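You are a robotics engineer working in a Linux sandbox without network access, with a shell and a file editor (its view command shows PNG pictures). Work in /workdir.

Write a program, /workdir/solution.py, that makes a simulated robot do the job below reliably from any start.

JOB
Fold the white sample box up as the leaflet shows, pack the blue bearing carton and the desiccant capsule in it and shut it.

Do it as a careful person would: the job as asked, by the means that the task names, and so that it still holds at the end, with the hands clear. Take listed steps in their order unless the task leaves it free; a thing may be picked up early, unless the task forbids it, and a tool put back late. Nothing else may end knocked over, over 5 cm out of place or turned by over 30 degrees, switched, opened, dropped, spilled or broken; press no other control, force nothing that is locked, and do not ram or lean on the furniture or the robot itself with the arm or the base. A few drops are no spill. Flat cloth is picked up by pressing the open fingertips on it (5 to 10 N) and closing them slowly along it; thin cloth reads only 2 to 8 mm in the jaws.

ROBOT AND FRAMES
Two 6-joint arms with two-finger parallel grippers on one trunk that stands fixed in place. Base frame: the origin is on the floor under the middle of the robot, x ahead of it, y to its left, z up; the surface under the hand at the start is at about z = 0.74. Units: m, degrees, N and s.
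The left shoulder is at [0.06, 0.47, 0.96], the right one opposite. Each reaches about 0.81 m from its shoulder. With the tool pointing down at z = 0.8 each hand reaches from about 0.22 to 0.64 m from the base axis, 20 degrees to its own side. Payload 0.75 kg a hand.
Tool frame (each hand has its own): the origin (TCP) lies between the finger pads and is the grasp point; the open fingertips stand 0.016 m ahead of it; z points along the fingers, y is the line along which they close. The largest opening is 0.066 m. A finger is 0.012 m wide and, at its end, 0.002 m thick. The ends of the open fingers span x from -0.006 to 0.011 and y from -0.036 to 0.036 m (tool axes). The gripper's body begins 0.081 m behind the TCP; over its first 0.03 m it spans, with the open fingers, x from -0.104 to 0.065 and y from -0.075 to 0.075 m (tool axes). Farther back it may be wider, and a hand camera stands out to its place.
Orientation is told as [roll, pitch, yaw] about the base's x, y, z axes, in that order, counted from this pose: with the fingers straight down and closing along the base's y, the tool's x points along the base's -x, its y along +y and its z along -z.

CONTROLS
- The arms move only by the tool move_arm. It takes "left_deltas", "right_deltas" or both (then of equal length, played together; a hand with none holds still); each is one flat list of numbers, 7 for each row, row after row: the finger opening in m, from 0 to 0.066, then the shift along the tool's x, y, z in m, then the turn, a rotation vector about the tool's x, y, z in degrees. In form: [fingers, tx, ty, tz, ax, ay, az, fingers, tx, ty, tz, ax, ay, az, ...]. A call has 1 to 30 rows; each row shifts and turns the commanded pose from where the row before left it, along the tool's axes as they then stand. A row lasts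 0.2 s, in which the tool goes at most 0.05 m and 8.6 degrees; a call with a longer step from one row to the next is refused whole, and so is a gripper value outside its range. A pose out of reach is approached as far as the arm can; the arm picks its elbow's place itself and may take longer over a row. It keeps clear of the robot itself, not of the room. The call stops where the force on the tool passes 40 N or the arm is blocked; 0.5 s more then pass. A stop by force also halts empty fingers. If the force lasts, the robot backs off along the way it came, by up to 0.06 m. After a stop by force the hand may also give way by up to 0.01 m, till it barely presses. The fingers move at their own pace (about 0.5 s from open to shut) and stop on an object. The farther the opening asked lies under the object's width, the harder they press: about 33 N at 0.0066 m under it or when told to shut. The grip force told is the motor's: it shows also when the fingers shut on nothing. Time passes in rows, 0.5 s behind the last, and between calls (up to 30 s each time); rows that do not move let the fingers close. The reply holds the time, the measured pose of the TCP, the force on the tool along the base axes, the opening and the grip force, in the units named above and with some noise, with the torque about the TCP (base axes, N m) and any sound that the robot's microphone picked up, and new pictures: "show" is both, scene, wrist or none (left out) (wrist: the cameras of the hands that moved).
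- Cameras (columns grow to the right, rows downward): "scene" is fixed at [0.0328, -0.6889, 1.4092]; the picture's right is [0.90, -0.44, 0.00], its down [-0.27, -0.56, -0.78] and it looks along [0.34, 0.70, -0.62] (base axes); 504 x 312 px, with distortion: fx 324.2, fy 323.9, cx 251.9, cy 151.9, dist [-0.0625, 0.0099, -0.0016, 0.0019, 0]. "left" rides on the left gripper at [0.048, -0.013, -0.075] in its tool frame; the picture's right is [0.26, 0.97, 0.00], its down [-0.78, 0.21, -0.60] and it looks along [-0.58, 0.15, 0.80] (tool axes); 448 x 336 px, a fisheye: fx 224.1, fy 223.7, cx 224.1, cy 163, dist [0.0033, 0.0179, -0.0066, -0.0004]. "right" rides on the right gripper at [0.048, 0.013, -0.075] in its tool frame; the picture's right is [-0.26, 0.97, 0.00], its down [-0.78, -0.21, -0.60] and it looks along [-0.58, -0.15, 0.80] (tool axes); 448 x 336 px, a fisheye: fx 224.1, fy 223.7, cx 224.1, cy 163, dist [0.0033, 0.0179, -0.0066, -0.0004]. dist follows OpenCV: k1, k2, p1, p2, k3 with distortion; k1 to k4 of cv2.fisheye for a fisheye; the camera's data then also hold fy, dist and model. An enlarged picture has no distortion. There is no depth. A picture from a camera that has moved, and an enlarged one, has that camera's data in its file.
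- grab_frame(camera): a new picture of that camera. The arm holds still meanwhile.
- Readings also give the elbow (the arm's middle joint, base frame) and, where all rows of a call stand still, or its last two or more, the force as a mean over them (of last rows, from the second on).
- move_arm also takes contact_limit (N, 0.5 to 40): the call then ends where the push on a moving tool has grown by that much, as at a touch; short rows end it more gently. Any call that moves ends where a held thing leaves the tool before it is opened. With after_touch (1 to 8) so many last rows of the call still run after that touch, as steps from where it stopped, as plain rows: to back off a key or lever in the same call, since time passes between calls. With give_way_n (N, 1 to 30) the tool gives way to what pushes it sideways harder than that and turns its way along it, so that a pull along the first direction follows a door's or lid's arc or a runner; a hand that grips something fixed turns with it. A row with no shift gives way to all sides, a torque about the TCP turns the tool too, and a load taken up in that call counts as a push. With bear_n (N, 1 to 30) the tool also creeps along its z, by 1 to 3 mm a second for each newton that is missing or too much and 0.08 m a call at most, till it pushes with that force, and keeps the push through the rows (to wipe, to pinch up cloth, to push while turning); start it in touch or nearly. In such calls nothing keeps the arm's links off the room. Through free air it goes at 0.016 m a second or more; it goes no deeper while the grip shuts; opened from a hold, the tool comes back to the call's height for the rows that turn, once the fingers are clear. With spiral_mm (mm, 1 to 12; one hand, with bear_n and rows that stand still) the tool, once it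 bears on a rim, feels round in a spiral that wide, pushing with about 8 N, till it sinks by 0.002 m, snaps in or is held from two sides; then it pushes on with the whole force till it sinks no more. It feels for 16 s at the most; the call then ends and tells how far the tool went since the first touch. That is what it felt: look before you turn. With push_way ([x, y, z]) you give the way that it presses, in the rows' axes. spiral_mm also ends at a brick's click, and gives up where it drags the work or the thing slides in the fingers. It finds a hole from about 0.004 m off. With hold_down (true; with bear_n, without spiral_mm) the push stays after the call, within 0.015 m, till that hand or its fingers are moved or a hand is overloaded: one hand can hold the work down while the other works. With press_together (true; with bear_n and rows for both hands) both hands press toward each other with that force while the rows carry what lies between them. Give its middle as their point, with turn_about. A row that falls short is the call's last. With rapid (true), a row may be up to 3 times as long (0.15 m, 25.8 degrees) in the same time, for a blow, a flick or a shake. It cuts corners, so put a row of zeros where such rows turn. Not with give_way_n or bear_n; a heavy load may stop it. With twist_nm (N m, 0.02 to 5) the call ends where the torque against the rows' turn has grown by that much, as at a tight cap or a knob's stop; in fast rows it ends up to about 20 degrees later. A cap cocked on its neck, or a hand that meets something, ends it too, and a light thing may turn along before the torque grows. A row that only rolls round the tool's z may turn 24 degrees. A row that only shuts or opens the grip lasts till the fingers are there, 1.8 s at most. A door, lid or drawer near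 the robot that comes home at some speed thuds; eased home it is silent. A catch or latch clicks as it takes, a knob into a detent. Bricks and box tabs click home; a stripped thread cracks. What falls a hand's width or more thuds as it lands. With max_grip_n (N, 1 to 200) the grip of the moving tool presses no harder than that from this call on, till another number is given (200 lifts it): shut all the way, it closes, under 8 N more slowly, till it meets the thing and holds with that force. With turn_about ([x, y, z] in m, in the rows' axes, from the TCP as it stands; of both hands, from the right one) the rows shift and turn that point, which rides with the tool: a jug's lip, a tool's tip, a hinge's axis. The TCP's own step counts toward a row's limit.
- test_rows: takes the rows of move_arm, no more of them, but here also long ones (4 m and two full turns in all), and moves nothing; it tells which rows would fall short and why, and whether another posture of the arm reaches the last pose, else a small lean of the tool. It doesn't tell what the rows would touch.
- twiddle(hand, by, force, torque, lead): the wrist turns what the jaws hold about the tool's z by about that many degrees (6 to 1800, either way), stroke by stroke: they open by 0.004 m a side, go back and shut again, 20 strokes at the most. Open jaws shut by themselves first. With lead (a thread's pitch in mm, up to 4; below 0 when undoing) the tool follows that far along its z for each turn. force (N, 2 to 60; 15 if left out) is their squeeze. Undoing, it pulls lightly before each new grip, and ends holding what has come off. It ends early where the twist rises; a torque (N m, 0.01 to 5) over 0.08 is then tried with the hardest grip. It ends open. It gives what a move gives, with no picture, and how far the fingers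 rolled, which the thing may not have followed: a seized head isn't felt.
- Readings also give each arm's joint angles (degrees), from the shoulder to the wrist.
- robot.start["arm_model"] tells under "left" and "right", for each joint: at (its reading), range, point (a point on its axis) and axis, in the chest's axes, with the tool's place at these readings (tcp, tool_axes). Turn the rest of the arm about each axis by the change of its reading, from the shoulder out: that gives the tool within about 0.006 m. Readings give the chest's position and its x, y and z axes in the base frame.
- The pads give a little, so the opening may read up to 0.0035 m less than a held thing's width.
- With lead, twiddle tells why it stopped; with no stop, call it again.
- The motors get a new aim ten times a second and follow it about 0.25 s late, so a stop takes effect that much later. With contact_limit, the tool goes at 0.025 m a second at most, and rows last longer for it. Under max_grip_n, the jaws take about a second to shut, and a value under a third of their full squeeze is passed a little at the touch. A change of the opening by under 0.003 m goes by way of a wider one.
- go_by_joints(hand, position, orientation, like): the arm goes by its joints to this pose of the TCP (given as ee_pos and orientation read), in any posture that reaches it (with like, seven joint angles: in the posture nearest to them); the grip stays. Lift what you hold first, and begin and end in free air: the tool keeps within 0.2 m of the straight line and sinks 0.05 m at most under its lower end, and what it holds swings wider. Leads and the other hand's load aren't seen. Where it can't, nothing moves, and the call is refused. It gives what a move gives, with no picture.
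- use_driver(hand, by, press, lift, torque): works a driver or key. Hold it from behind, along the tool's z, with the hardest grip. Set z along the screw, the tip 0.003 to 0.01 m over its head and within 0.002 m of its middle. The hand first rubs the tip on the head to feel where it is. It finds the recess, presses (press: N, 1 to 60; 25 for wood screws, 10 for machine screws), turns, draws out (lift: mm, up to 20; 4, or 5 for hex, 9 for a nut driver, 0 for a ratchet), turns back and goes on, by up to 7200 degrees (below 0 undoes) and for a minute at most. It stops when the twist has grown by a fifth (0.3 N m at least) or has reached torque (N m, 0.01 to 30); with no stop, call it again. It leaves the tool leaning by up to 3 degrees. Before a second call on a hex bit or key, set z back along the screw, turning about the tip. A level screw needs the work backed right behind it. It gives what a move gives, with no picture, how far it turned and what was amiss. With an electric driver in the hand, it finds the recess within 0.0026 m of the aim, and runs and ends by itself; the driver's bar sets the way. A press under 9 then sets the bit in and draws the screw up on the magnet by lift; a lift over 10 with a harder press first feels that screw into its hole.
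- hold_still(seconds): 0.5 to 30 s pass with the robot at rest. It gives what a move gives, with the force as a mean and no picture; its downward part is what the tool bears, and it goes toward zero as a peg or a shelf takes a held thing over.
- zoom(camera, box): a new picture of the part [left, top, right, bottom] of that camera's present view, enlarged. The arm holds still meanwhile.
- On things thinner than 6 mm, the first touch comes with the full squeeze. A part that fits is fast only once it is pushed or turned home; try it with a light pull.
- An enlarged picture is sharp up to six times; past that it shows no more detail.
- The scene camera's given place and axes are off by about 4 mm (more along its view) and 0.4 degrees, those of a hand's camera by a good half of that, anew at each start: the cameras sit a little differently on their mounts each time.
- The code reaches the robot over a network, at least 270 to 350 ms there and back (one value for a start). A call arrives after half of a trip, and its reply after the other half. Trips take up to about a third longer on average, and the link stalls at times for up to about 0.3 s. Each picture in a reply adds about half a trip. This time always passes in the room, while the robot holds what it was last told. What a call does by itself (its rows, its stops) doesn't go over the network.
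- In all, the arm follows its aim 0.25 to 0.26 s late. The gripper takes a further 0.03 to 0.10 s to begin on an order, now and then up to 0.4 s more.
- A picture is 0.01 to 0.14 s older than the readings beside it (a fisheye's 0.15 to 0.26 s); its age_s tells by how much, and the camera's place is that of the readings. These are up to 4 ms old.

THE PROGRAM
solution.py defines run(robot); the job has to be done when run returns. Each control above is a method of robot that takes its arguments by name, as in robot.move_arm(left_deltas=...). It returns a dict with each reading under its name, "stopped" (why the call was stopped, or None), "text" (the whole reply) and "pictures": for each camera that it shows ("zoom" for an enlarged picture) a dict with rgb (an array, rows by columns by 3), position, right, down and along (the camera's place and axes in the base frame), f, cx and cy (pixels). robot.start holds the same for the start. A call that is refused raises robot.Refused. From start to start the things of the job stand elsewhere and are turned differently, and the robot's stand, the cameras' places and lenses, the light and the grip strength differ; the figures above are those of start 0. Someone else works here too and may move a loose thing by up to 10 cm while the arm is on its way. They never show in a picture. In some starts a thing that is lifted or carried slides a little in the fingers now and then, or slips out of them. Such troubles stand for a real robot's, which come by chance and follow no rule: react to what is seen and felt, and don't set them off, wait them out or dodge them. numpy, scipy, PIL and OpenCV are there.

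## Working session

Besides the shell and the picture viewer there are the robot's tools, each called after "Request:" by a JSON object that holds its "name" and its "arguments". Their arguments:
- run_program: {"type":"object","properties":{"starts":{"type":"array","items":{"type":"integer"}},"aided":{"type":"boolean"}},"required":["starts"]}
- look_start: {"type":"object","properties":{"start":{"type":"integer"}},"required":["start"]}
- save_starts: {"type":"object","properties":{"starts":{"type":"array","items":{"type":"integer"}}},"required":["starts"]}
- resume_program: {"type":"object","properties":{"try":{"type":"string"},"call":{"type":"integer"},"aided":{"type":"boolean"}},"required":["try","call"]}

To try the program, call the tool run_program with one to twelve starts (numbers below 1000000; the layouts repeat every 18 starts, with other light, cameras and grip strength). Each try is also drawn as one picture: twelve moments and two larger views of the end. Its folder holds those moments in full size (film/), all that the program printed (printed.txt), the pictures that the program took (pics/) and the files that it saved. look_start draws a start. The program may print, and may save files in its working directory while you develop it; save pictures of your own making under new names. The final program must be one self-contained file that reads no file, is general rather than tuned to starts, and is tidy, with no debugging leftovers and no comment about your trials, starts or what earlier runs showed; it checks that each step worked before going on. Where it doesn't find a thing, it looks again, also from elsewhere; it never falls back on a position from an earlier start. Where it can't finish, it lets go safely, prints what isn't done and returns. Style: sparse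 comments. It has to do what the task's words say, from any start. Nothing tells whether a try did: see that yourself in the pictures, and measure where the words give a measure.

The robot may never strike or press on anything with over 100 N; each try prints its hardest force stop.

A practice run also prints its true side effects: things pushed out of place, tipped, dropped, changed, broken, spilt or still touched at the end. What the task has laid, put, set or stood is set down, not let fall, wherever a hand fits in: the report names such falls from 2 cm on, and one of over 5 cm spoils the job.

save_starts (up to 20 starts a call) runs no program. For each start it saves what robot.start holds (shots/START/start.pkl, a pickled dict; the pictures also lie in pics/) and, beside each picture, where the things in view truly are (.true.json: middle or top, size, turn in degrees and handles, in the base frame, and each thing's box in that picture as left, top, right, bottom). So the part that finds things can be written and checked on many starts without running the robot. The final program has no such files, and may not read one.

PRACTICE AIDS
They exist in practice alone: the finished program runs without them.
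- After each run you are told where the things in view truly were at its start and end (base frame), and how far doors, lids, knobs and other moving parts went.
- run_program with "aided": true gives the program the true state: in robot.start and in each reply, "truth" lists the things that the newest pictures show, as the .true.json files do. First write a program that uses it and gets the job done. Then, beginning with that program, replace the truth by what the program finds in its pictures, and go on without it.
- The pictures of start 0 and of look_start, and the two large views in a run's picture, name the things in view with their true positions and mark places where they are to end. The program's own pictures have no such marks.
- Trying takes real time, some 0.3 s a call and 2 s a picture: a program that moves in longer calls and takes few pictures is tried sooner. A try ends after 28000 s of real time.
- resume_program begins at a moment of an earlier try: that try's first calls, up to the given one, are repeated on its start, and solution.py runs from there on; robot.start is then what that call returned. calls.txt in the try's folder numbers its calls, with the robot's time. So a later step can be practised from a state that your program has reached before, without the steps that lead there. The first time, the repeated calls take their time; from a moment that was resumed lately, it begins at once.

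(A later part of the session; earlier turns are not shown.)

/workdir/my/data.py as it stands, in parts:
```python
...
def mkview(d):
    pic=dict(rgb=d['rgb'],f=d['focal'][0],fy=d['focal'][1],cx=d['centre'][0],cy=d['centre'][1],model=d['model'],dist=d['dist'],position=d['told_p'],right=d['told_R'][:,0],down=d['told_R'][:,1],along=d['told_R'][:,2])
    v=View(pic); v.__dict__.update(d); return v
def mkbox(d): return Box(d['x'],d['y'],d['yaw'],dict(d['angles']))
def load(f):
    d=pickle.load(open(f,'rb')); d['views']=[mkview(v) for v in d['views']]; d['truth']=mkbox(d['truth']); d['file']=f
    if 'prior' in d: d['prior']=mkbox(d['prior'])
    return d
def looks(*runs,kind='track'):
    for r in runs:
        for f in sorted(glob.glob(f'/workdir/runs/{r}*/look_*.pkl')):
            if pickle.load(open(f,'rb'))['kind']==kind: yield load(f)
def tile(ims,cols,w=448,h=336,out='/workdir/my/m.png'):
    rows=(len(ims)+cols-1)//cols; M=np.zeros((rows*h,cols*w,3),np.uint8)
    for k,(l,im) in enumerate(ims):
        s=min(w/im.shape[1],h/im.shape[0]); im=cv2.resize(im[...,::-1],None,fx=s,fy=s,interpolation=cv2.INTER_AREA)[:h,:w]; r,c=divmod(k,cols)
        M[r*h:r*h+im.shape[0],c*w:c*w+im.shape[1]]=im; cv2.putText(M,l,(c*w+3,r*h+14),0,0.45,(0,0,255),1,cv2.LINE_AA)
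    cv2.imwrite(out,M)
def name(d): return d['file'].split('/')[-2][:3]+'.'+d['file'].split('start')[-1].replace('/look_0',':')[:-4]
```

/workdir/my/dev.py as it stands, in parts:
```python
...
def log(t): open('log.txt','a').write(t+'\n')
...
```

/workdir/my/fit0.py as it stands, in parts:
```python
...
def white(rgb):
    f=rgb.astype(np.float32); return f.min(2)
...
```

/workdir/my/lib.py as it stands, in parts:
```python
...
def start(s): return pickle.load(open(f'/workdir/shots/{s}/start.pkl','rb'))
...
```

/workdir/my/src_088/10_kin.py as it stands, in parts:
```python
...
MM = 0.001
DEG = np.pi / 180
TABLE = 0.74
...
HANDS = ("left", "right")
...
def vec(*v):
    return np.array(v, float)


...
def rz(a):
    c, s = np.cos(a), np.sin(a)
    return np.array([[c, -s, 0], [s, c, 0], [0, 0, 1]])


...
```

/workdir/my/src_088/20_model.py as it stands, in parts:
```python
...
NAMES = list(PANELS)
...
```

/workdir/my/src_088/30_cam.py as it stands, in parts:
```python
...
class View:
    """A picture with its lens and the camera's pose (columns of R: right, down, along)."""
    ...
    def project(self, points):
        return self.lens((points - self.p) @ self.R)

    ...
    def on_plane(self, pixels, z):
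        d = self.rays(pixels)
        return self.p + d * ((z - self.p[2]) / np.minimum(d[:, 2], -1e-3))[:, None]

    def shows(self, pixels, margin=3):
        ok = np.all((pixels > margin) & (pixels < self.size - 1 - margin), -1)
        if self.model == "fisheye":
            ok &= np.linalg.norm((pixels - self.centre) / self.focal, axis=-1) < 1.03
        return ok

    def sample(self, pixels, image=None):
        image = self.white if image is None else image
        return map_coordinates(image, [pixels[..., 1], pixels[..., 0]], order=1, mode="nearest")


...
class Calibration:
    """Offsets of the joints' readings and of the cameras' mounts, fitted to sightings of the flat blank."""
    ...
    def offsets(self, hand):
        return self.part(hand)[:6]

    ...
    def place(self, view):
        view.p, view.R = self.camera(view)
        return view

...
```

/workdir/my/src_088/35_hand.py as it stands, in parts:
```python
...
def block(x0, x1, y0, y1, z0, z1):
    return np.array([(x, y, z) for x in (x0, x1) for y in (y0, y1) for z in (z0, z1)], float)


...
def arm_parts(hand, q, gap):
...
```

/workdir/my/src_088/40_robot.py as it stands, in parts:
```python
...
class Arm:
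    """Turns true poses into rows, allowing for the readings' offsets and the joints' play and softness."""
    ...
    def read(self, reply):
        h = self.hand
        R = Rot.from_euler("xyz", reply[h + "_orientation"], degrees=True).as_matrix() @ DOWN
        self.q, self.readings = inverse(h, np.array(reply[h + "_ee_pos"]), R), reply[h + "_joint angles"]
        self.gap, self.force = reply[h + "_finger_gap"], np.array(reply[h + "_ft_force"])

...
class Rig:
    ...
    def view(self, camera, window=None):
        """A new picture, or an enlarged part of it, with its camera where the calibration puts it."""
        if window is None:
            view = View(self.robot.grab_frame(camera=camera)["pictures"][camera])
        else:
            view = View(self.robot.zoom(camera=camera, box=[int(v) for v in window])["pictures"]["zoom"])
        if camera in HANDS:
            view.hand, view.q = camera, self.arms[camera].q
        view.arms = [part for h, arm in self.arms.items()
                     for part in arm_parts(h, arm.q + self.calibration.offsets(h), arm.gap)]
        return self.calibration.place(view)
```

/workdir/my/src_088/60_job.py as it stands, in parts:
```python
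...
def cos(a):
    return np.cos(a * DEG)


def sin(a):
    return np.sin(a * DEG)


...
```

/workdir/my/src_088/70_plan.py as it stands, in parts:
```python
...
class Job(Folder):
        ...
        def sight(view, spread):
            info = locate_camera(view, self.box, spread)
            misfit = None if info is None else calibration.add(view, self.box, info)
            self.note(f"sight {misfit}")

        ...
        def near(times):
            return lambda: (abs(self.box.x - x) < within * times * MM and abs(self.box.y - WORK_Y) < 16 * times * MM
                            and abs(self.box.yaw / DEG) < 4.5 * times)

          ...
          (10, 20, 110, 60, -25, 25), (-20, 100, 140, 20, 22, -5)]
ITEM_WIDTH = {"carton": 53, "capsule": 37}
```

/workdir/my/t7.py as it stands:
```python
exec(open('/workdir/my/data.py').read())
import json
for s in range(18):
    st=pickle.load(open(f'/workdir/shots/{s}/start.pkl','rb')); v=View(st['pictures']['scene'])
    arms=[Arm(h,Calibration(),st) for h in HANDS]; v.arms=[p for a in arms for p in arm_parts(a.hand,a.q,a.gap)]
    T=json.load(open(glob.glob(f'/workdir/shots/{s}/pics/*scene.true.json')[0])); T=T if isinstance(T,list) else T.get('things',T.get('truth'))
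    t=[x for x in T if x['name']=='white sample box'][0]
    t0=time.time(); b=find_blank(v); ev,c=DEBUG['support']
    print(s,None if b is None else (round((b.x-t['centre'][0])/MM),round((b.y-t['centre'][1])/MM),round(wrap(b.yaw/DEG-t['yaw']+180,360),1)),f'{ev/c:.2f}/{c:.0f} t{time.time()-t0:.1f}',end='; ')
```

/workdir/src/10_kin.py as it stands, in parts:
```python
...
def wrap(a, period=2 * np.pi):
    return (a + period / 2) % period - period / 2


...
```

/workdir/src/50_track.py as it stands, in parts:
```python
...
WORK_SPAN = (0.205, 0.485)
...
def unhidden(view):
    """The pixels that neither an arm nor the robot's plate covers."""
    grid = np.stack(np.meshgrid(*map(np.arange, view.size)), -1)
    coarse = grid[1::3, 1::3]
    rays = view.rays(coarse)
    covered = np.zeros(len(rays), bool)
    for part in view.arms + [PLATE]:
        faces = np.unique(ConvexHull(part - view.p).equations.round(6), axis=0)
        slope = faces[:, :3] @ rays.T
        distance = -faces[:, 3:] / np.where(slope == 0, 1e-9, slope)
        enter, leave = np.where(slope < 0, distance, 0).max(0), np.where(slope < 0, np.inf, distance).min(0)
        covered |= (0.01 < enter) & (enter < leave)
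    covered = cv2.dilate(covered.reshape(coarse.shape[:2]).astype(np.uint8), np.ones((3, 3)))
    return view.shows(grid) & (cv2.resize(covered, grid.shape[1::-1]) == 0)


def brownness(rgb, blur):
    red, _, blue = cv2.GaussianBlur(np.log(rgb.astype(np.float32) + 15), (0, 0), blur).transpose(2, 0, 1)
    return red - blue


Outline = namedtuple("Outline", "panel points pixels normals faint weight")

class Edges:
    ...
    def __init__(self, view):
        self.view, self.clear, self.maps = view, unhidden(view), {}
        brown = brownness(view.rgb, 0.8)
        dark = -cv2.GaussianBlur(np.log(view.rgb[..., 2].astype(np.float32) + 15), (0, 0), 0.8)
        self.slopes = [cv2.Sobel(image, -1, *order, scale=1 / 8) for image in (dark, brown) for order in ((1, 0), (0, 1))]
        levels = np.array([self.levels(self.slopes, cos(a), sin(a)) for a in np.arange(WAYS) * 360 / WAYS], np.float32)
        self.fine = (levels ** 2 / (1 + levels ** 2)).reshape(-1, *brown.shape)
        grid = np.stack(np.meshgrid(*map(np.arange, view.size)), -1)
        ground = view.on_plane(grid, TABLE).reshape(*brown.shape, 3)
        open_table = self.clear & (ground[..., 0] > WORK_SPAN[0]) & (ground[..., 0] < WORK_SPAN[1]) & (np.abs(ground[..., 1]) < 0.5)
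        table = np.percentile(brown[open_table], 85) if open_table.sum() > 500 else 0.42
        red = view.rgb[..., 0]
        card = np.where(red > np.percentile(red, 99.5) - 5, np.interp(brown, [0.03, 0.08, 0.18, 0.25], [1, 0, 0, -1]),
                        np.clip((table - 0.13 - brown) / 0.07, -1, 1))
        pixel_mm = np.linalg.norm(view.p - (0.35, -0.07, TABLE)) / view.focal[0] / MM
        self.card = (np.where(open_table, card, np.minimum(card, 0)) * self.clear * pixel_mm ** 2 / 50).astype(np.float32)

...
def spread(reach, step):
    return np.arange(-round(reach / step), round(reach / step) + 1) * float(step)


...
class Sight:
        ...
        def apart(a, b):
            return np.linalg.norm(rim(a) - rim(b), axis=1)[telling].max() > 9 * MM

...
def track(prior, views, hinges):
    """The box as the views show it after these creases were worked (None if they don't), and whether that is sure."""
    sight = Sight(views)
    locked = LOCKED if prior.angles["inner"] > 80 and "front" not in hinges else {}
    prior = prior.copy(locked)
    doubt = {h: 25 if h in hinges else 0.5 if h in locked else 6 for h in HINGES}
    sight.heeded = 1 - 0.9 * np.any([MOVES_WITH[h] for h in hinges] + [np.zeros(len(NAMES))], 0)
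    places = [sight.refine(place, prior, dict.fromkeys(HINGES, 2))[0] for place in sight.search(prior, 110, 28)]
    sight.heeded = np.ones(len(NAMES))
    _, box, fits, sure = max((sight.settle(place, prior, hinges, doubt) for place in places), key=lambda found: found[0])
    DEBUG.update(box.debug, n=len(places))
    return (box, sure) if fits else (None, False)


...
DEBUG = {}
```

View /workdir/my/m.png

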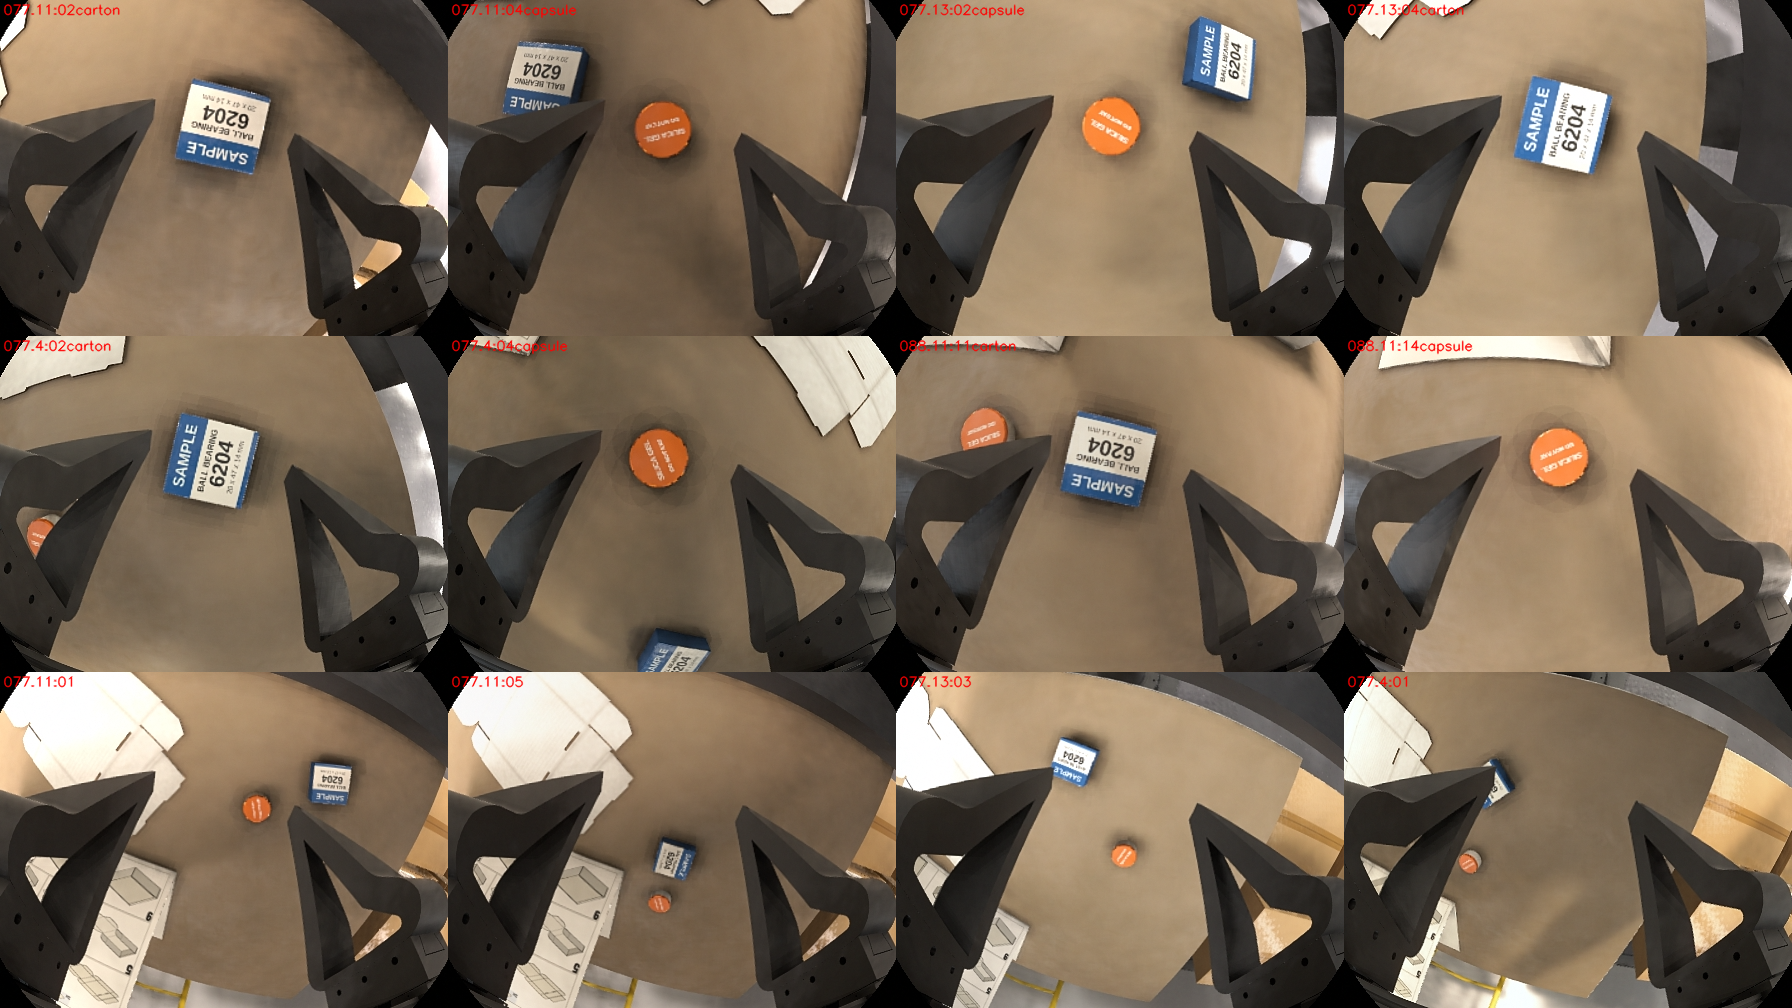

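```bash
cd /workdir && python3 - <<'E'
s=open('src/50_track.py').read()
s=s.replace("""    sight.heeded = np.ones(len(NAMES))
    _, box""","""    places += [prior] * all(np.hypot(place.x - prior.x, place.y - prior.y) > 0.004 for place in places)
    sight.heeded = np.ones(len(NAMES))
    _, box""")
open('src/50_track.py','w').write(s)
p=open('src/70_plan.py').read()
p=p.replace('ITEM_WIDTH = {"carton": 53, "capsule": 37}\n','')
open('src/70_plan.py','w').write(p)
E
cat > src/55_items.py <<'E'


# ---------------------------------------------------------------- finding the carton and the capsule

ITEM_WIDTH = {"carton": 53, "capsule": 37}
ITEM_HEIGHT = 20 * MM


def tint(name, view):
    """How far each pixel has the carton's blue or the capsule's orange, from 0 to 1."""
    red, green, blue = np.log(view.rgb.astype(np.float32) + 15).transpose(2, 0, 1)
    return np.clip((blue - red - 0.15) / 0.3 if name == "carton" else (red - green - 0.28) / 0.16, 0, 1)


def from_above(view, images, centre, reach, z, step=1):
    """Images of a view as seen from above on a level plane: rows along y, columns along x, step mm apart."""
    x, y = np.meshgrid(*[spread(reach, step) * MM + c for c in centre[:2]])
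    pixels = view.project(np.stack([x, y, np.full_like(x, z)], -1))
    return [view.sample(pixels, image.astype(np.float32)) * view.shows(pixels) for image in images]


def stencil(name, yaw, slant):
    """Where the thing shows its colour, on the plane of its top; its foot appears shifted by slant (mm)."""
    def fill(points, value):
        cv2.fillConvexPoly(mask, cv2.convexHull(np.rint((points + 50) * 16).astype(np.int32)), value, cv2.LINE_AA, 4)

    mask, half = np.zeros((101, 101), np.uint8), ITEM_WIDTH[name] / 2 - 0.5
    if name == "capsule":
        top = np.array([(cos(a), sin(a)) for a in range(0, 360, 10)]) * half
        fill(np.r_[top, top + slant * 0.25], 255)
    else:
        top, label = [block(*ends, -half, half, 0, 0)[:, :2] @ rz(yaw)[:2, :2].T for ends in ((-half, half), (-22.5, 8.5))]
        fill(np.r_[top, top + slant], 255)
        fill(label, 0)
    return mask.astype(np.float32) / 255


def locate_item(name, view, near):
    """The thing's place and turn (x, y, yaw) within 40 mm of a point, or None."""
    colour, clear = from_above(view, (tint(name, view), unhidden(view)), near, 90, TABLE + ITEM_HEIGHT)
    best = vec(*near[:2], 0)
    for step, count in ((6, 30), (1, 5)) if name == "carton" else ((1, 0), (1, 0)):
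        slant, fits = (view.p - vec(*best[:2], 0))[:2] * ITEM_HEIGHT / (view.p[2] - TABLE) / MM, []
        for yaw in best[2] + spread(step * count, step) * DEG:
            shape = stencil(name, yaw, slant)
            around = cv2.dilate(shape, np.ones((13, 13)))
            hit, seen, stray = [cv2.matchTemplate(image, mask, cv2.TM_CCORR)
                                for image, mask in ((colour * clear, shape), (clear, shape), (colour * clear, around))]
            overlap = hit / (seen + stray - hit + 0.1 * shape.sum()) * (seen > 0.45 * shape.sum())
            j, i = np.unravel_index(overlap.argmax(), overlap.shape)
            fits.append((overlap[j, i], near[0] + (i - 40) * MM, near[1] + (j - 40) * MM, yaw))
        overlap, *best = max(fits)
    DEBUG.update(overlap=overlap)
    return vec(*best) if overlap > 0.45 else None


def spot_item(name, views):
    """Looks for the thing all over the table, in one view after the other."""
    middle = vec(0.42, 0.05)
    for view in views:
        colour, = from_above(view, [tint(name, view) * unhidden(view)], middle, 480, TABLE + ITEM_HEIGHT, 4)
        colour[:, np.abs(spread(480, 4)) > 280] = 0
        colour = cv2.GaussianBlur(colour, (0, 0), 4)
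        for _ in range(3):
            j, i = np.unravel_index(colour.argmax(), colour.shape)
            found = locate_item(name, view, middle + (vec(i, j) * 4 - 480) * MM) if colour[j, i] > 0.08 else None
            if found is not None:
                return found
            cv2.circle(colour, (int(i), int(j)), 12, 0, -1)
    return None


def bare_table(spot, views, item):
    """Whether a view shows nothing but table round a spot, save for the thing that is to go there."""
    x, y = np.meshgrid(*[spread(48, 3) * MM + c for c in spot])
    disc = (np.hypot(x - spot[0], y - spot[1]) < 0.048) & (np.hypot(x - item[0], y - item[1]) > 0.065)
    for view in views:
        brown, clear = from_above(view, (brownness(view.rgb, 1), unhidden(view)), spot, 48, TABLE, 3)
        seen = disc & (clear > 0.9)
        if seen.sum() >= 0.8 * disc.sum() and ((brown < 0.23) | (brown > 0.8))[seen].sum() <= 0.03 * disc.sum():
            return True
    return False
E
cat > my/t10.py <<'E'
exec(open('/workdir/my/data.py').read())
import json
def e(r,t,n): return 'None' if r is None else f"{(r[0]-t[0])/MM:.1f},{(r[1]-t[1])/MM:.1f}"+(f",{wrap((r[2]-t[2])/DEG,90):.0f}" if n=='carton' else '')+f" o{DEBUG['overlap']:.2f}"
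runs=sys.argv[1:] or ('077','088')
for d in looks(*runs,kind='locate'):
    t0=time.time(); n=d['name']; print(name(d),n,e(locate_item(n,d['views'][0],d['near']),d['items'][n],n),f'{time.time()-t0:.1f}s')
for d in looks(*runs,kind='spot'):
    print(name(d),' | '.join(' ; '.join(e(spot_item(n,[v]),d['items'][n],n) for v in d['views']) for n in ITEM_WIDTH))
if len(sys.argv)<2:
  for s in range(18):
    st=pickle.load(open(f'/workdir/shots/{s}/start.pkl','rb')); v=View(st['pictures']['scene'])
    arms=[Arm(h,Calibration(),st) for h in HANDS]; v.arms=[p for a in arms for p in arm_parts(a.hand,a.q,a.gap)]
    T=json.load(open(glob.glob(f'/workdir/shots/{s}/pics/*scene.true.json')[0])); T=T if isinstance(T,list) else T.get('things',T.get('truth'))
    T={x['name'].split()[-1]:vec(*x['centre'][:2],x['yaw']*DEG) for x in T if 'centre' in x and 'yaw' in x}
    print(s,' | '.join(e(spot_item(n,[v]),T[n],n) if n in T else 'hidden '+str(spot_item(n,[v])) for n in ITEM_WIDTH),''.join('.#'[not bare_table(vec(x,.19),[v],vec(0,0))] for x in np.arange(.25,.6,.02)))
E
OMP_NUM_THREADS=1 python3 my/t10.py
```

```text
077.11:02 carton -2.0,3.0,0 o0.58 0.3s
077.11:04 capsule -1.0,0.0 o0.80 0.0s
077.13:02 capsule -1.0,0.0 o0.75 0.0s
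077.13:04 carton -1.0,-1.0,-1 o0.62 0.3s
077.4:02 carton 1.0,1.0,-1 o0.63 0.3s
077.4:04 capsule 1.0,0.0 o0.79 0.0s
088.11:11 carton 0.0,-1.0,-0 o0.58 0.3s
088.11:14 capsule 0.0,0.0 o0.72 0.0s
077.11:01 None ; None | -1.0,1.1 o0.79 ; None
077.11:03 None ; None | -1.0,1.1 o0.78 ; 2.0,1.1 o0.77
077.11:05 None ; None | -0.7,0.5 o0.79 ; None
077.13:01 0.4,0.7,0 o0.52 ; 1.4,-1.3,0 o0.65 | 0.2,1.9 o0.62 ; 2.2,-1.1 o0.69
077.13:03 0.4,0.7,0 o0.52 ; None | 0.0,1.0 o0.68 ; None
077.13:05 0.0,1.3,2 o0.46 ; 4.0,-0.7,2 o0.58 | 0.0,2.0 o0.68 ; 3.0,-2.0 o0.79
077.4:01 None ; None | 2.2,-1.0 o0.67 ; 0.2,5.0 o0.72
077.4:03 2.7,1.8,1 o0.54 ; None | 3.2,-1.0 o0.66 ; 0.2,5.0 o0.72
077.4:05 2.7,1.8,1 o0.55 ; None | 3.9,1.1 o0.75 ; 1.9,7.1 o0.70
088.11:10 3.0,0.7,1 o0.46 ; None | 1.0,0.0 o0.70 ; 0.0,-1.0 o0.61
088.11:13 7.5,-4.5,8 o0.51 ; None | 1.0,0.0 o0.67 ; 0.0,-1.0 o0.61
088.11:16 None ; None | None ; None
0 None | None #########.........
1 None | None ############.....#
2 None | -1.0,11.0 o0.70 ....##########....
3 None | None #....####....#####
4 None | 8.0,5.0 o0.72 ..##############..
5 None | 10.0,-9.0 o0.76 ##..........######
6 -2.0,6.0,0 o0.52 | None ..#######....#####
7 None | None #......######.....
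8 0.0,-4.0,0 o0.54 | -3.0,-3.0 o0.58 ##....############
9 10.0,-6.0,2 o0.61 | 10.0,-7.0 o0.71 #...###########...
10 None | -4.0,5.0 o0.63 ##################
11 None | None ....##############
12 None | 8.0,-5.0 o0.74 ##################
13 -0.0,-2.0,1 o0.64 | 1.0,-2.0 o0.72 .......##.........
14 -6.0,4.0,5 o0.52 | -6.0,6.0 o0.72 .#######..........
15 5.0,-11.0,0 o0.55 | 6.0,-13.0 o0.74 .......########...
16 2.0,-4.0,0 o0.50 | -0.0,-4.0 o0.73 ##################
17 0.0,-1.0,1 o0.63 | -2.0,-2.0 o0.74 .############.....
```

```bash
cd /workdir && cat > my/t11.py <<'E'
exec(open('/workdir/my/data.py').read())
import json
ims=[]
def show(l,v,t,n):
    ch=from_above(v,[v.rgb[...,k] for k in range(3)]+[tint(n,v)*255],t,50,TABLE+ITEM_HEIGHT)
    im=np.stack(ch[:3],-1).astype(np.uint8); ims.append((l,cv2.resize(np.vstack([im,np.repeat(ch[3].astype(np.uint8)[...,None],3,2)]),None,fx=1.6,fy=1.6)))
for d in looks('077','088',kind='locate'):
    if d['name']=='carton': show(name(d),d['views'][0],d['items']['carton'],'carton')
D={name(d):d for d in looks('077','088',kind='spot')}
for k in ('077.11:01','088.11:16'):
    for v in D[k]['views']:
        for n in ITEM_WIDTH: show(k,v,D[k]['items'][n],n)
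for s in (0,1,2,3,7,11):
    st=pickle.load(open(f'/workdir/shots/{s}/start.pkl','rb')); v=View(st['pictures']['scene'])
    T=json.load(open(glob.glob(f'/workdir/shots/{s}/pics/*scene.true.json')[0])); T=T if isinstance(T,list) else T.get('things',T.get('truth'))
    T={x['name'].split()[-1]:vec(*x['centre'][:2],x['yaw']*DEG) for x in T if 'centre' in x and 'yaw' in x}
    for n in ITEM_WIDTH:
        if n in T: show(str(s),v,T[n],n)
tile(ims,12,162,324)
E
python3 my/t11.py
```

```text
(no output)
```

View /workdir/my/m.png

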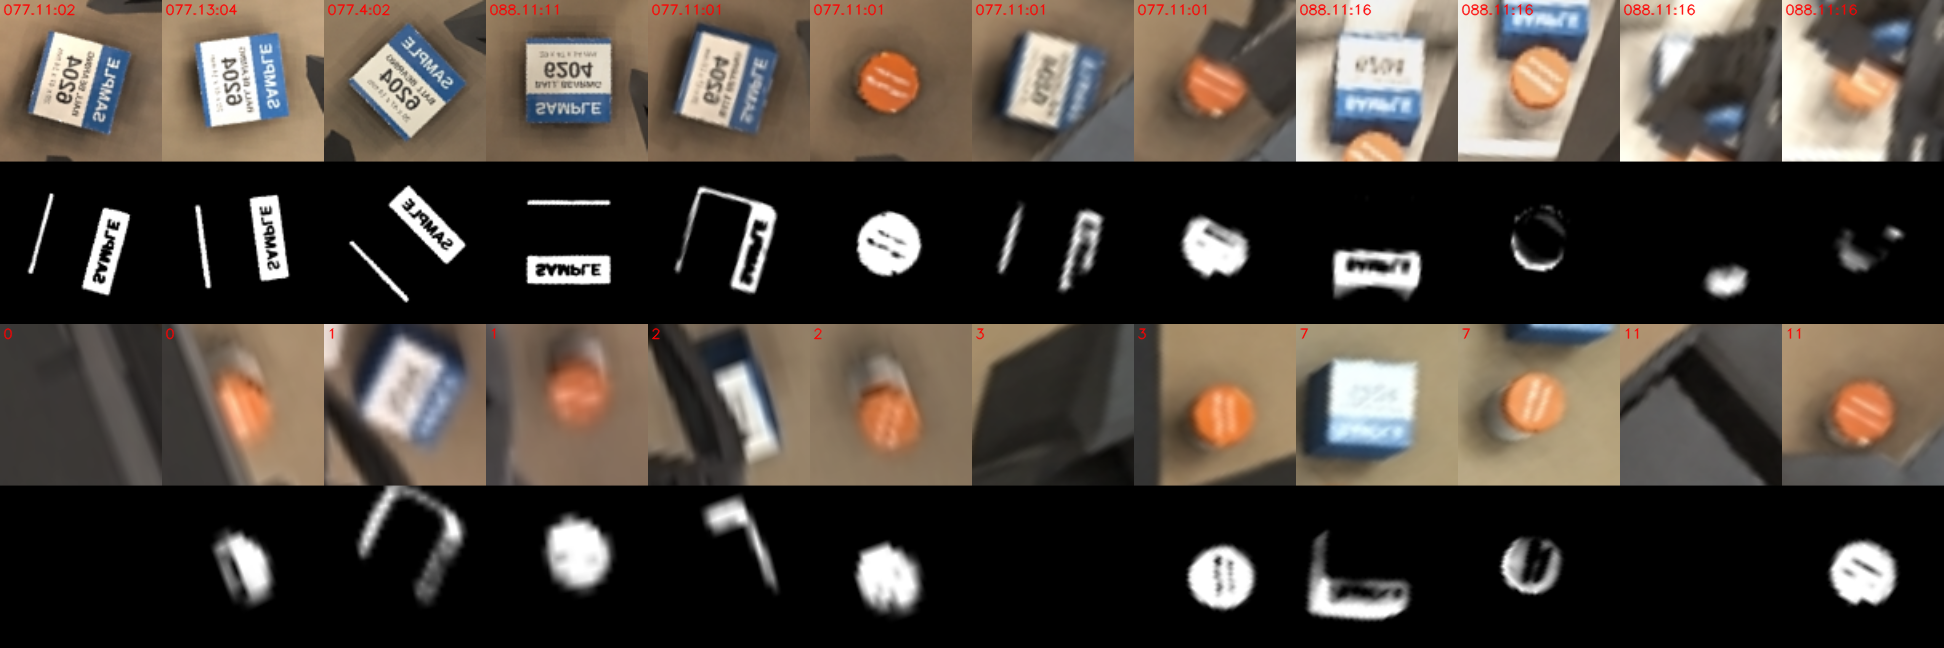

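```bash
cd /workdir && python3 - <<'E'
s=open('src/55_items.py').read()
a=s.index('def tint'); b=s.index('def from_above')
s=s[:a]+'''def tint(name, view):
    """How far each pixel has the carton's blue or the capsule's orange, from 0 to 1."""
    excess = brownness(view.rgb, 0.3) - table_tone(view)
    return np.clip((-excess - 0.5) / 0.2 if name == "carton" else (excess - 0.13) / 0.15, 0, 1)


'''+s[b:]
s=s.replace("(tint(name, view), unhidden(view)), near, 90, TABLE + ITEM_HEIGHT)\n","(tint(name, view), view.clear), near, 90, TABLE + ITEM_HEIGHT)\n    colour = cv2.morphologyEx(colour, cv2.MORPH_CLOSE, cv2.getStructuringElement(cv2.MORPH_ELLIPSE, (11, 11)))\n")
s=s.replace("unhidden(view)","view.clear")
s=s.replace("(-22.5, 8.5)","(-23.5, 9)")
s=s.replace("(brownness(view.rgb, 1), view.clear)","(brownness(view.rgb, 1) - table_tone(view), view.clear)").replace("((brown < 0.23) | (brown > 0.8))[seen]","(np.abs(brown) > 0.17)[seen]")
open('src/55_items.py','w').write(s)
s=open('src/50_track.py').read()
s=s.replace('''Outline = namedtuple''','''def open_table(view):
    """The pixels that look down on the middle of the table, where nothing but the box is white."""
    ground = view.on_plane(np.stack(np.meshgrid(*map(np.arange, view.size)), -1), TABLE).reshape(*view.clear.shape, 3)
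    return view.clear & (ground[..., 0] > WORK_SPAN[0]) & (ground[..., 0] < WORK_SPAN[1]) & (np.abs(ground[..., 1]) < 0.45)


def table_tone(view):
    tones = brownness(view.rgb, 1)[open_table(view)]
    tones = tones[(tones > 0.2) & (tones < 0.7)]
    return np.percentile(tones, 65) if len(tones) > 500 else 0.42


Outline = namedtuple''')
a=s.index("        grid = np.stack(np.meshgrid(*map(np.arange, view.size)), -1)\n        ground"); b=s.index("        red = view.rgb[..., 0]")
s=s[:a]+s[b:]
s=s.replace("(table - 0.13 - brown)","(table_tone(view) - 0.12 - brown)").replace("np.where(open_table, card","np.where(open_table(view), card").replace("view, unhidden(view), {}","view, view.clear, {}")
open('src/50_track.py','w').write(s)
s=open('src/40_robot.py').read()
s=s.replace('''        view.arms = [part for h, arm in self.arms.items()
                     for part in arm_parts(h, arm.q + self.calibration.offsets(h), arm.gap)]
        return self.calibration.place(view)
''','''        view.arms = [part for h, arm in self.arms.items()
                     for part in arm_parts(h, arm.q + self.calibration.offsets(h), arm.gap)]
        view.clear = unhidden(self.calibration.place(view))
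        return view
''')
open('src/40_robot.py','w').write(s)
s=open('my/data.py').read().replace("v.__dict__.update(d); return v","v.__dict__.update(d); v.clear=unhidden(v); return v")
open('my/data.py','w').write(s)
for f in ('my/t7.py','my/t10.py'):
    s=open(f).read().replace("a.q,a.gap)]","a.q,a.gap)]; v.clear=unhidden(v)"); open(f,'w').write(s)
E
OMP_NUM_THREADS=1 python3 my/t10.py
```

```text
077.11:02 carton -1.0,2.0,0 o0.70 0.3s
077.11:04 capsule -1.0,0.0 o0.86 0.0s
077.13:02 capsule 0.0,0.0 o0.87 0.0s
077.13:04 carton 36.0,-5.0,0 o0.76 0.3s
077.4:02 carton 28.0,-25.0,-2 o0.75 0.3s
077.4:04 capsule 1.0,0.0 o0.86 0.0s
088.11:11 carton 0.0,0.0,-0 o0.71 0.3s
088.11:14 capsule 0.0,-1.0 o0.86 0.0s
077.11:01 34.4,11.8,-2 o0.63 ; None | -78.0,300.1 o0.57 ; 76.0,332.1 o0.53
077.11:03 1.3,1.8,0 o0.65 ; None | -78.0,300.1 o0.57 ; 2.0,0.1 o0.77
077.11:05 1.3,1.8,0 o0.65 ; 1.3,0.8,-2 o0.56 | -258.7,317.5 o0.57 ; -102.7,349.5 o0.52
077.13:01 0.4,-0.3,0 o0.60 ; 1.4,-1.3,0 o0.71 | -107.8,398.9 o0.57 ; 3.2,-2.1 o0.83
077.13:03 0.4,-0.3,0 o0.60 ; None | -138.0,355.0 o0.57 ; None
077.13:05 0.0,1.3,2 o0.58 ; 5.0,-0.7,2 o0.66 | -138.0,357.0 o0.57 ; 3.0,-2.0 o0.84
077.4:01 None ; None | -217.8,384.0 o0.55 ; 103.2,350.0 o0.56
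077.4:03 2.7,1.8,1 o0.68 ; -0.3,-2.2,-8 o0.51 | -216.8,385.0 o0.55 ; 107.2,378.0 o0.58
077.4:05 2.7,1.8,0 o0.68 ; -0.3,-2.2,-8 o0.52 | -216.1,204.1 o0.54 ; 123.9,183.1 o0.61
088.11:10 3.0,0.7,-0 o0.64 ; 1.0,-0.3,-2 o0.54 | -256.0,315.0 o0.59 ; 1.0,-1.0 o0.78
088.11:13 6.5,-4.5,6 o0.70 ; None | -256.0,315.0 o0.58 ; 1.0,-1.0 o0.78
088.11:16 7.5,-7.5,11 o0.54 ; None | -78.3,558.4 o0.58 ; 72.7,589.4 o0.55
0 None | -126.0,341.0 o0.64 #########.........
1 None | 354.0,250.0 o0.51 ############.....#
2 None | 1.0,12.0 o0.75 ....##########....
3 None | None #....####....#####
4 None | -141.0,332.0 o0.65 ..###############.
5 None | 11.0,-10.0 o0.81 ##..........######
6 -2.0,6.0,0 o0.62 | -108.0,300.0 o0.62 ..################
7 None | -1.0,-2.0 o0.83 #......######.....
8 0.0,-4.0,-1 o0.62 | -3.0,-3.0 o0.62 ##....############
9 11.0,-6.0,0 o0.67 | 11.0,-7.0 o0.79 #...############..
10 None | -4.0,5.0 o0.75 ##################
11 None | 70.0,335.0 o0.53 ....##############
12 7.0,-5.0,0 o0.50 | 9.0,-5.0 o0.74 ##################
13 1.0,-2.0,0 o0.71 | 1.0,-3.0 o0.82 .......##.........
14 -6.0,5.0,5 o0.57 | 306.0,386.0 o0.56 #.######..........
15 5.0,-11.0,0 o0.63 | 6.0,-14.0 o0.76 .......########...
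16 2.0,-3.0,1 o0.54 | -1.0,-6.0 o0.77 ##################
17 0.0,-1.0,1 o0.69 | -2.0,-2.0 o0.81 .############.....
```

```bash
cd /workdir && python3 - <<'E'
s=open('src/55_items.py').read()
a=s.index('def tint'); b=s.index('def from_above')
s=s[:a]+'''def tints(name, view):
    """How far each pixel has the carton's blue or the capsule's orange, and how far it is not the table's tan."""
    excess = brownness(view.rgb, 0.3) - table_tone(view)
    colour = (-excess - 0.5) / 0.2 if name == "carton" else (excess - 0.15) / 0.15
    return [np.clip(level, 0, 1) * view.clear for level in (colour, (np.abs(excess) - 0.1) / 0.12)]


'''+s[b:]
a=s.index('def stencil'); b=s.index('def bare_table')
s=s[:a]+'''def stencils(name, yaw, slant):
    """Where the thing shows its colour, and its whole shape, on the plane of its top; its foot is shifted by slant (mm)."""
    def filled(points):
        mask = np.zeros((101, 101), np.uint8)
        return cv2.fillConvexPoly(mask, cv2.convexHull(np.rint((points + 50) * 16).astype(np.int32)), 255, cv2.LINE_AA, 4) / np.float32(255)

    half = ITEM_WIDTH[name] / 2 - 0.7
    if name == "capsule":
        top = np.array([(cos(a), sin(a)) for a in range(0, 360, 10)]) * half
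        return [filled(np.r_[top, top + slant * 0.25])] * 2
    top, label = [block(*ends, -half, half, 0, 0)[:, :2] @ rz(yaw)[:2, :2].T for ends in ((-half, half), (-22.5, 8))]
    shape = filled(np.r_[top, top + slant])
    return shape * (1 - filled(label)), shape


def locate_item(name, view, near):
    """The thing's place and turn (x, y, yaw) within 40 mm of a point, or None."""
    def under(image, mask):
        return cv2.matchTemplate(image, mask, cv2.TM_CCORR)

    colour, thing, clear = from_above(view, tints(name, view) + [view.clear], near, 90, TABLE + ITEM_HEIGHT)
    colour = cv2.morphologyEx(colour, cv2.MORPH_CLOSE, cv2.getStructuringElement(cv2.MORPH_ELLIPSE, (11, 11))) * clear
    best = vec(*near[:2], 0)
    for step, count in ((6, 30), (1, 5)) if name == "carton" else ((1, 0), (1, 0)):
        slant, fits = (view.p - vec(*best[:2], 0))[:2] * ITEM_HEIGHT / (view.p[2] - TABLE) / MM, []
        for yaw in best[2] + spread(step * count, step) * DEG:
            painted, shape = stencils(name, yaw, slant)
            hit, seen, stray = under(colour, painted), under(clear, painted), under(colour, cv2.dilate(shape, np.ones((21, 21))))
            overlap = hit / (seen + stray - hit + 0.1 * painted.sum()) * (seen > 0.45 * painted.sum())
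            overlap *= under(np.maximum(thing, colour) + 0.7 * (1 - clear), shape) / shape.sum()
            j, i = np.unravel_index(overlap.argmax(), overlap.shape)
            fits.append((overlap[j, i], near[0] + (i - 40) * MM, near[1] + (j - 40) * MM, yaw))
        overlap, *best = max(fits)
    DEBUG.update(overlap=overlap)
    return vec(*best) if overlap > {"carton": 0.42, "capsule": 0.58}[name] else None


def spot_item(name, views):
    """Looks for the thing all over the table, in one view after the other."""
    middle = vec(0.42, 0.01)
    for view in views:
        colour, = from_above(view, tints(name, view)[:1], middle, 480, TABLE + ITEM_HEIGHT, 4)
        colour[:, np.abs(spread(480, 4)) > 280] = 0
        colour = cv2.GaussianBlur(colour, (0, 0), 4) - cv2.GaussianBlur(colour, (0, 0), 12)
        for _ in range(3):
            j, i = np.unravel_index(colour.argmax(), colour.shape)
            found = locate_item(name, view, middle + (vec(i, j) * 4 - 480) * MM) if colour[j, i] > 0.05 else None
            if found is not None and abs(found[1] - middle[1]) < 0.48:
                return found
            cv2.circle(colour, (int(i), int(j)), 12, 0, -1)
    return None


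'''+s[b:]
open('src/55_items.py','w').write(s)
E
OMP_NUM_THREADS=1 python3 my/t10.py | cut -c1-100 | sed 's/ [.#]\{18\}//' | paste - - 
```

```text
077.11:02 carton -1.0,2.0,0 o0.72 0.4s	077.11:04 capsule -1.0,0.0 o0.85 0.0s
077.13:02 capsule -1.0,0.0 o0.86 0.0s	077.13:04 carton -1.0,-1.0,0 o0.74 0.3s
077.4:02 carton 1.0,1.0,-1 o0.76 0.3s	077.4:04 capsule 1.0,0.0 o0.85 0.0s
088.11:11 carton 0.0,0.0,-0 o0.74 0.3s	088.11:14 capsule 0.0,-1.0 o0.85 0.0s
077.11:01 -1.6,2.8,0 o0.66 ; None | 0.0,1.1 o0.81 ; None	077.11:03 0.3,1.8,1 o0.65 ; None | -1.0,1.1 o0.81 ; 2.0,0.1 o0.76
077.11:05 0.3,1.8,1 o0.64 ; 1.3,0.8,-1 o0.54 | -0.7,0.5 o0.82 ; None	077.13:01 0.4,0.7,0 o0.62 ; 2.4,-0.3,0 o0.73 | 1.2,1.9 o0.83 ; 3.2,-2.1 o0.81
077.13:03 0.4,0.7,0 o0.62 ; None | 0.0,1.0 o0.83 ; None	077.13:05 0.0,2.3,1 o0.59 ; 4.0,-0.7,2 o0.57 | 0.0,2.0 o0.83 ; 3.0,-2.0 o0.81
077.4:01 None ; None | 2.2,0.0 o0.71 ; 0.2,6.0 o0.72	077.4:03 2.7,1.8,0 o0.68 ; 0.7,-3.2,-9 o0.46 | 3.2,0.0 o0.65 ; 0.2,6.0 o0.72
077.4:05 2.7,1.8,1 o0.68 ; 0.7,-3.2,-9 o0.48 | 3.9,1.1 o0.82 ; 1.9,7.1 o0.69	088.11:10 2.0,0.7,-1 o0.65 ; 1.0,-0.3,-3 o0.52 | 2.0,0.0 o0.81 ; 1.0,-1.0 o0.77
088.11:13 5.5,-4.5,7 o0.66 ; None | 1.0,0.0 o0.81 ; 1.0,-1.0 o0.76	088.11:16 6.5,-7.5,12 o0.48 ; None | None ; None
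0 None | None	1 None | None
2 None | 0.0,12.0 o0.74	3 None | None
4 None | 8.0,6.0 o0.71	5 None | 11.0,-10.0 o0.80
6 -1.0,6.0,0 o0.61 | None	7 None | -1.0,-2.0 o0.80
8 0.0,-3.0,0 o0.63 | None	9 10.0,-6.0,0 o0.65 | 11.0,-7.0 o0.79
10 None | -4.0,5.0 o0.68	11 None | None
12 None | 9.0,-5.0 o0.73	13 1.0,-2.0,0 o0.73 | 1.0,-3.0 o0.81
14 -5.0,5.0,6 o0.55 | -6.0,7.0 o0.74	15 4.0,-11.0,1 o0.63 | 6.0,-14.0 o0.75
16 1.0,-3.0,2 o0.53 | -1.0,-6.0 o0.74	17 0.0,-1.0,2 o0.69 | -2.0,-2.0 o0.80
```

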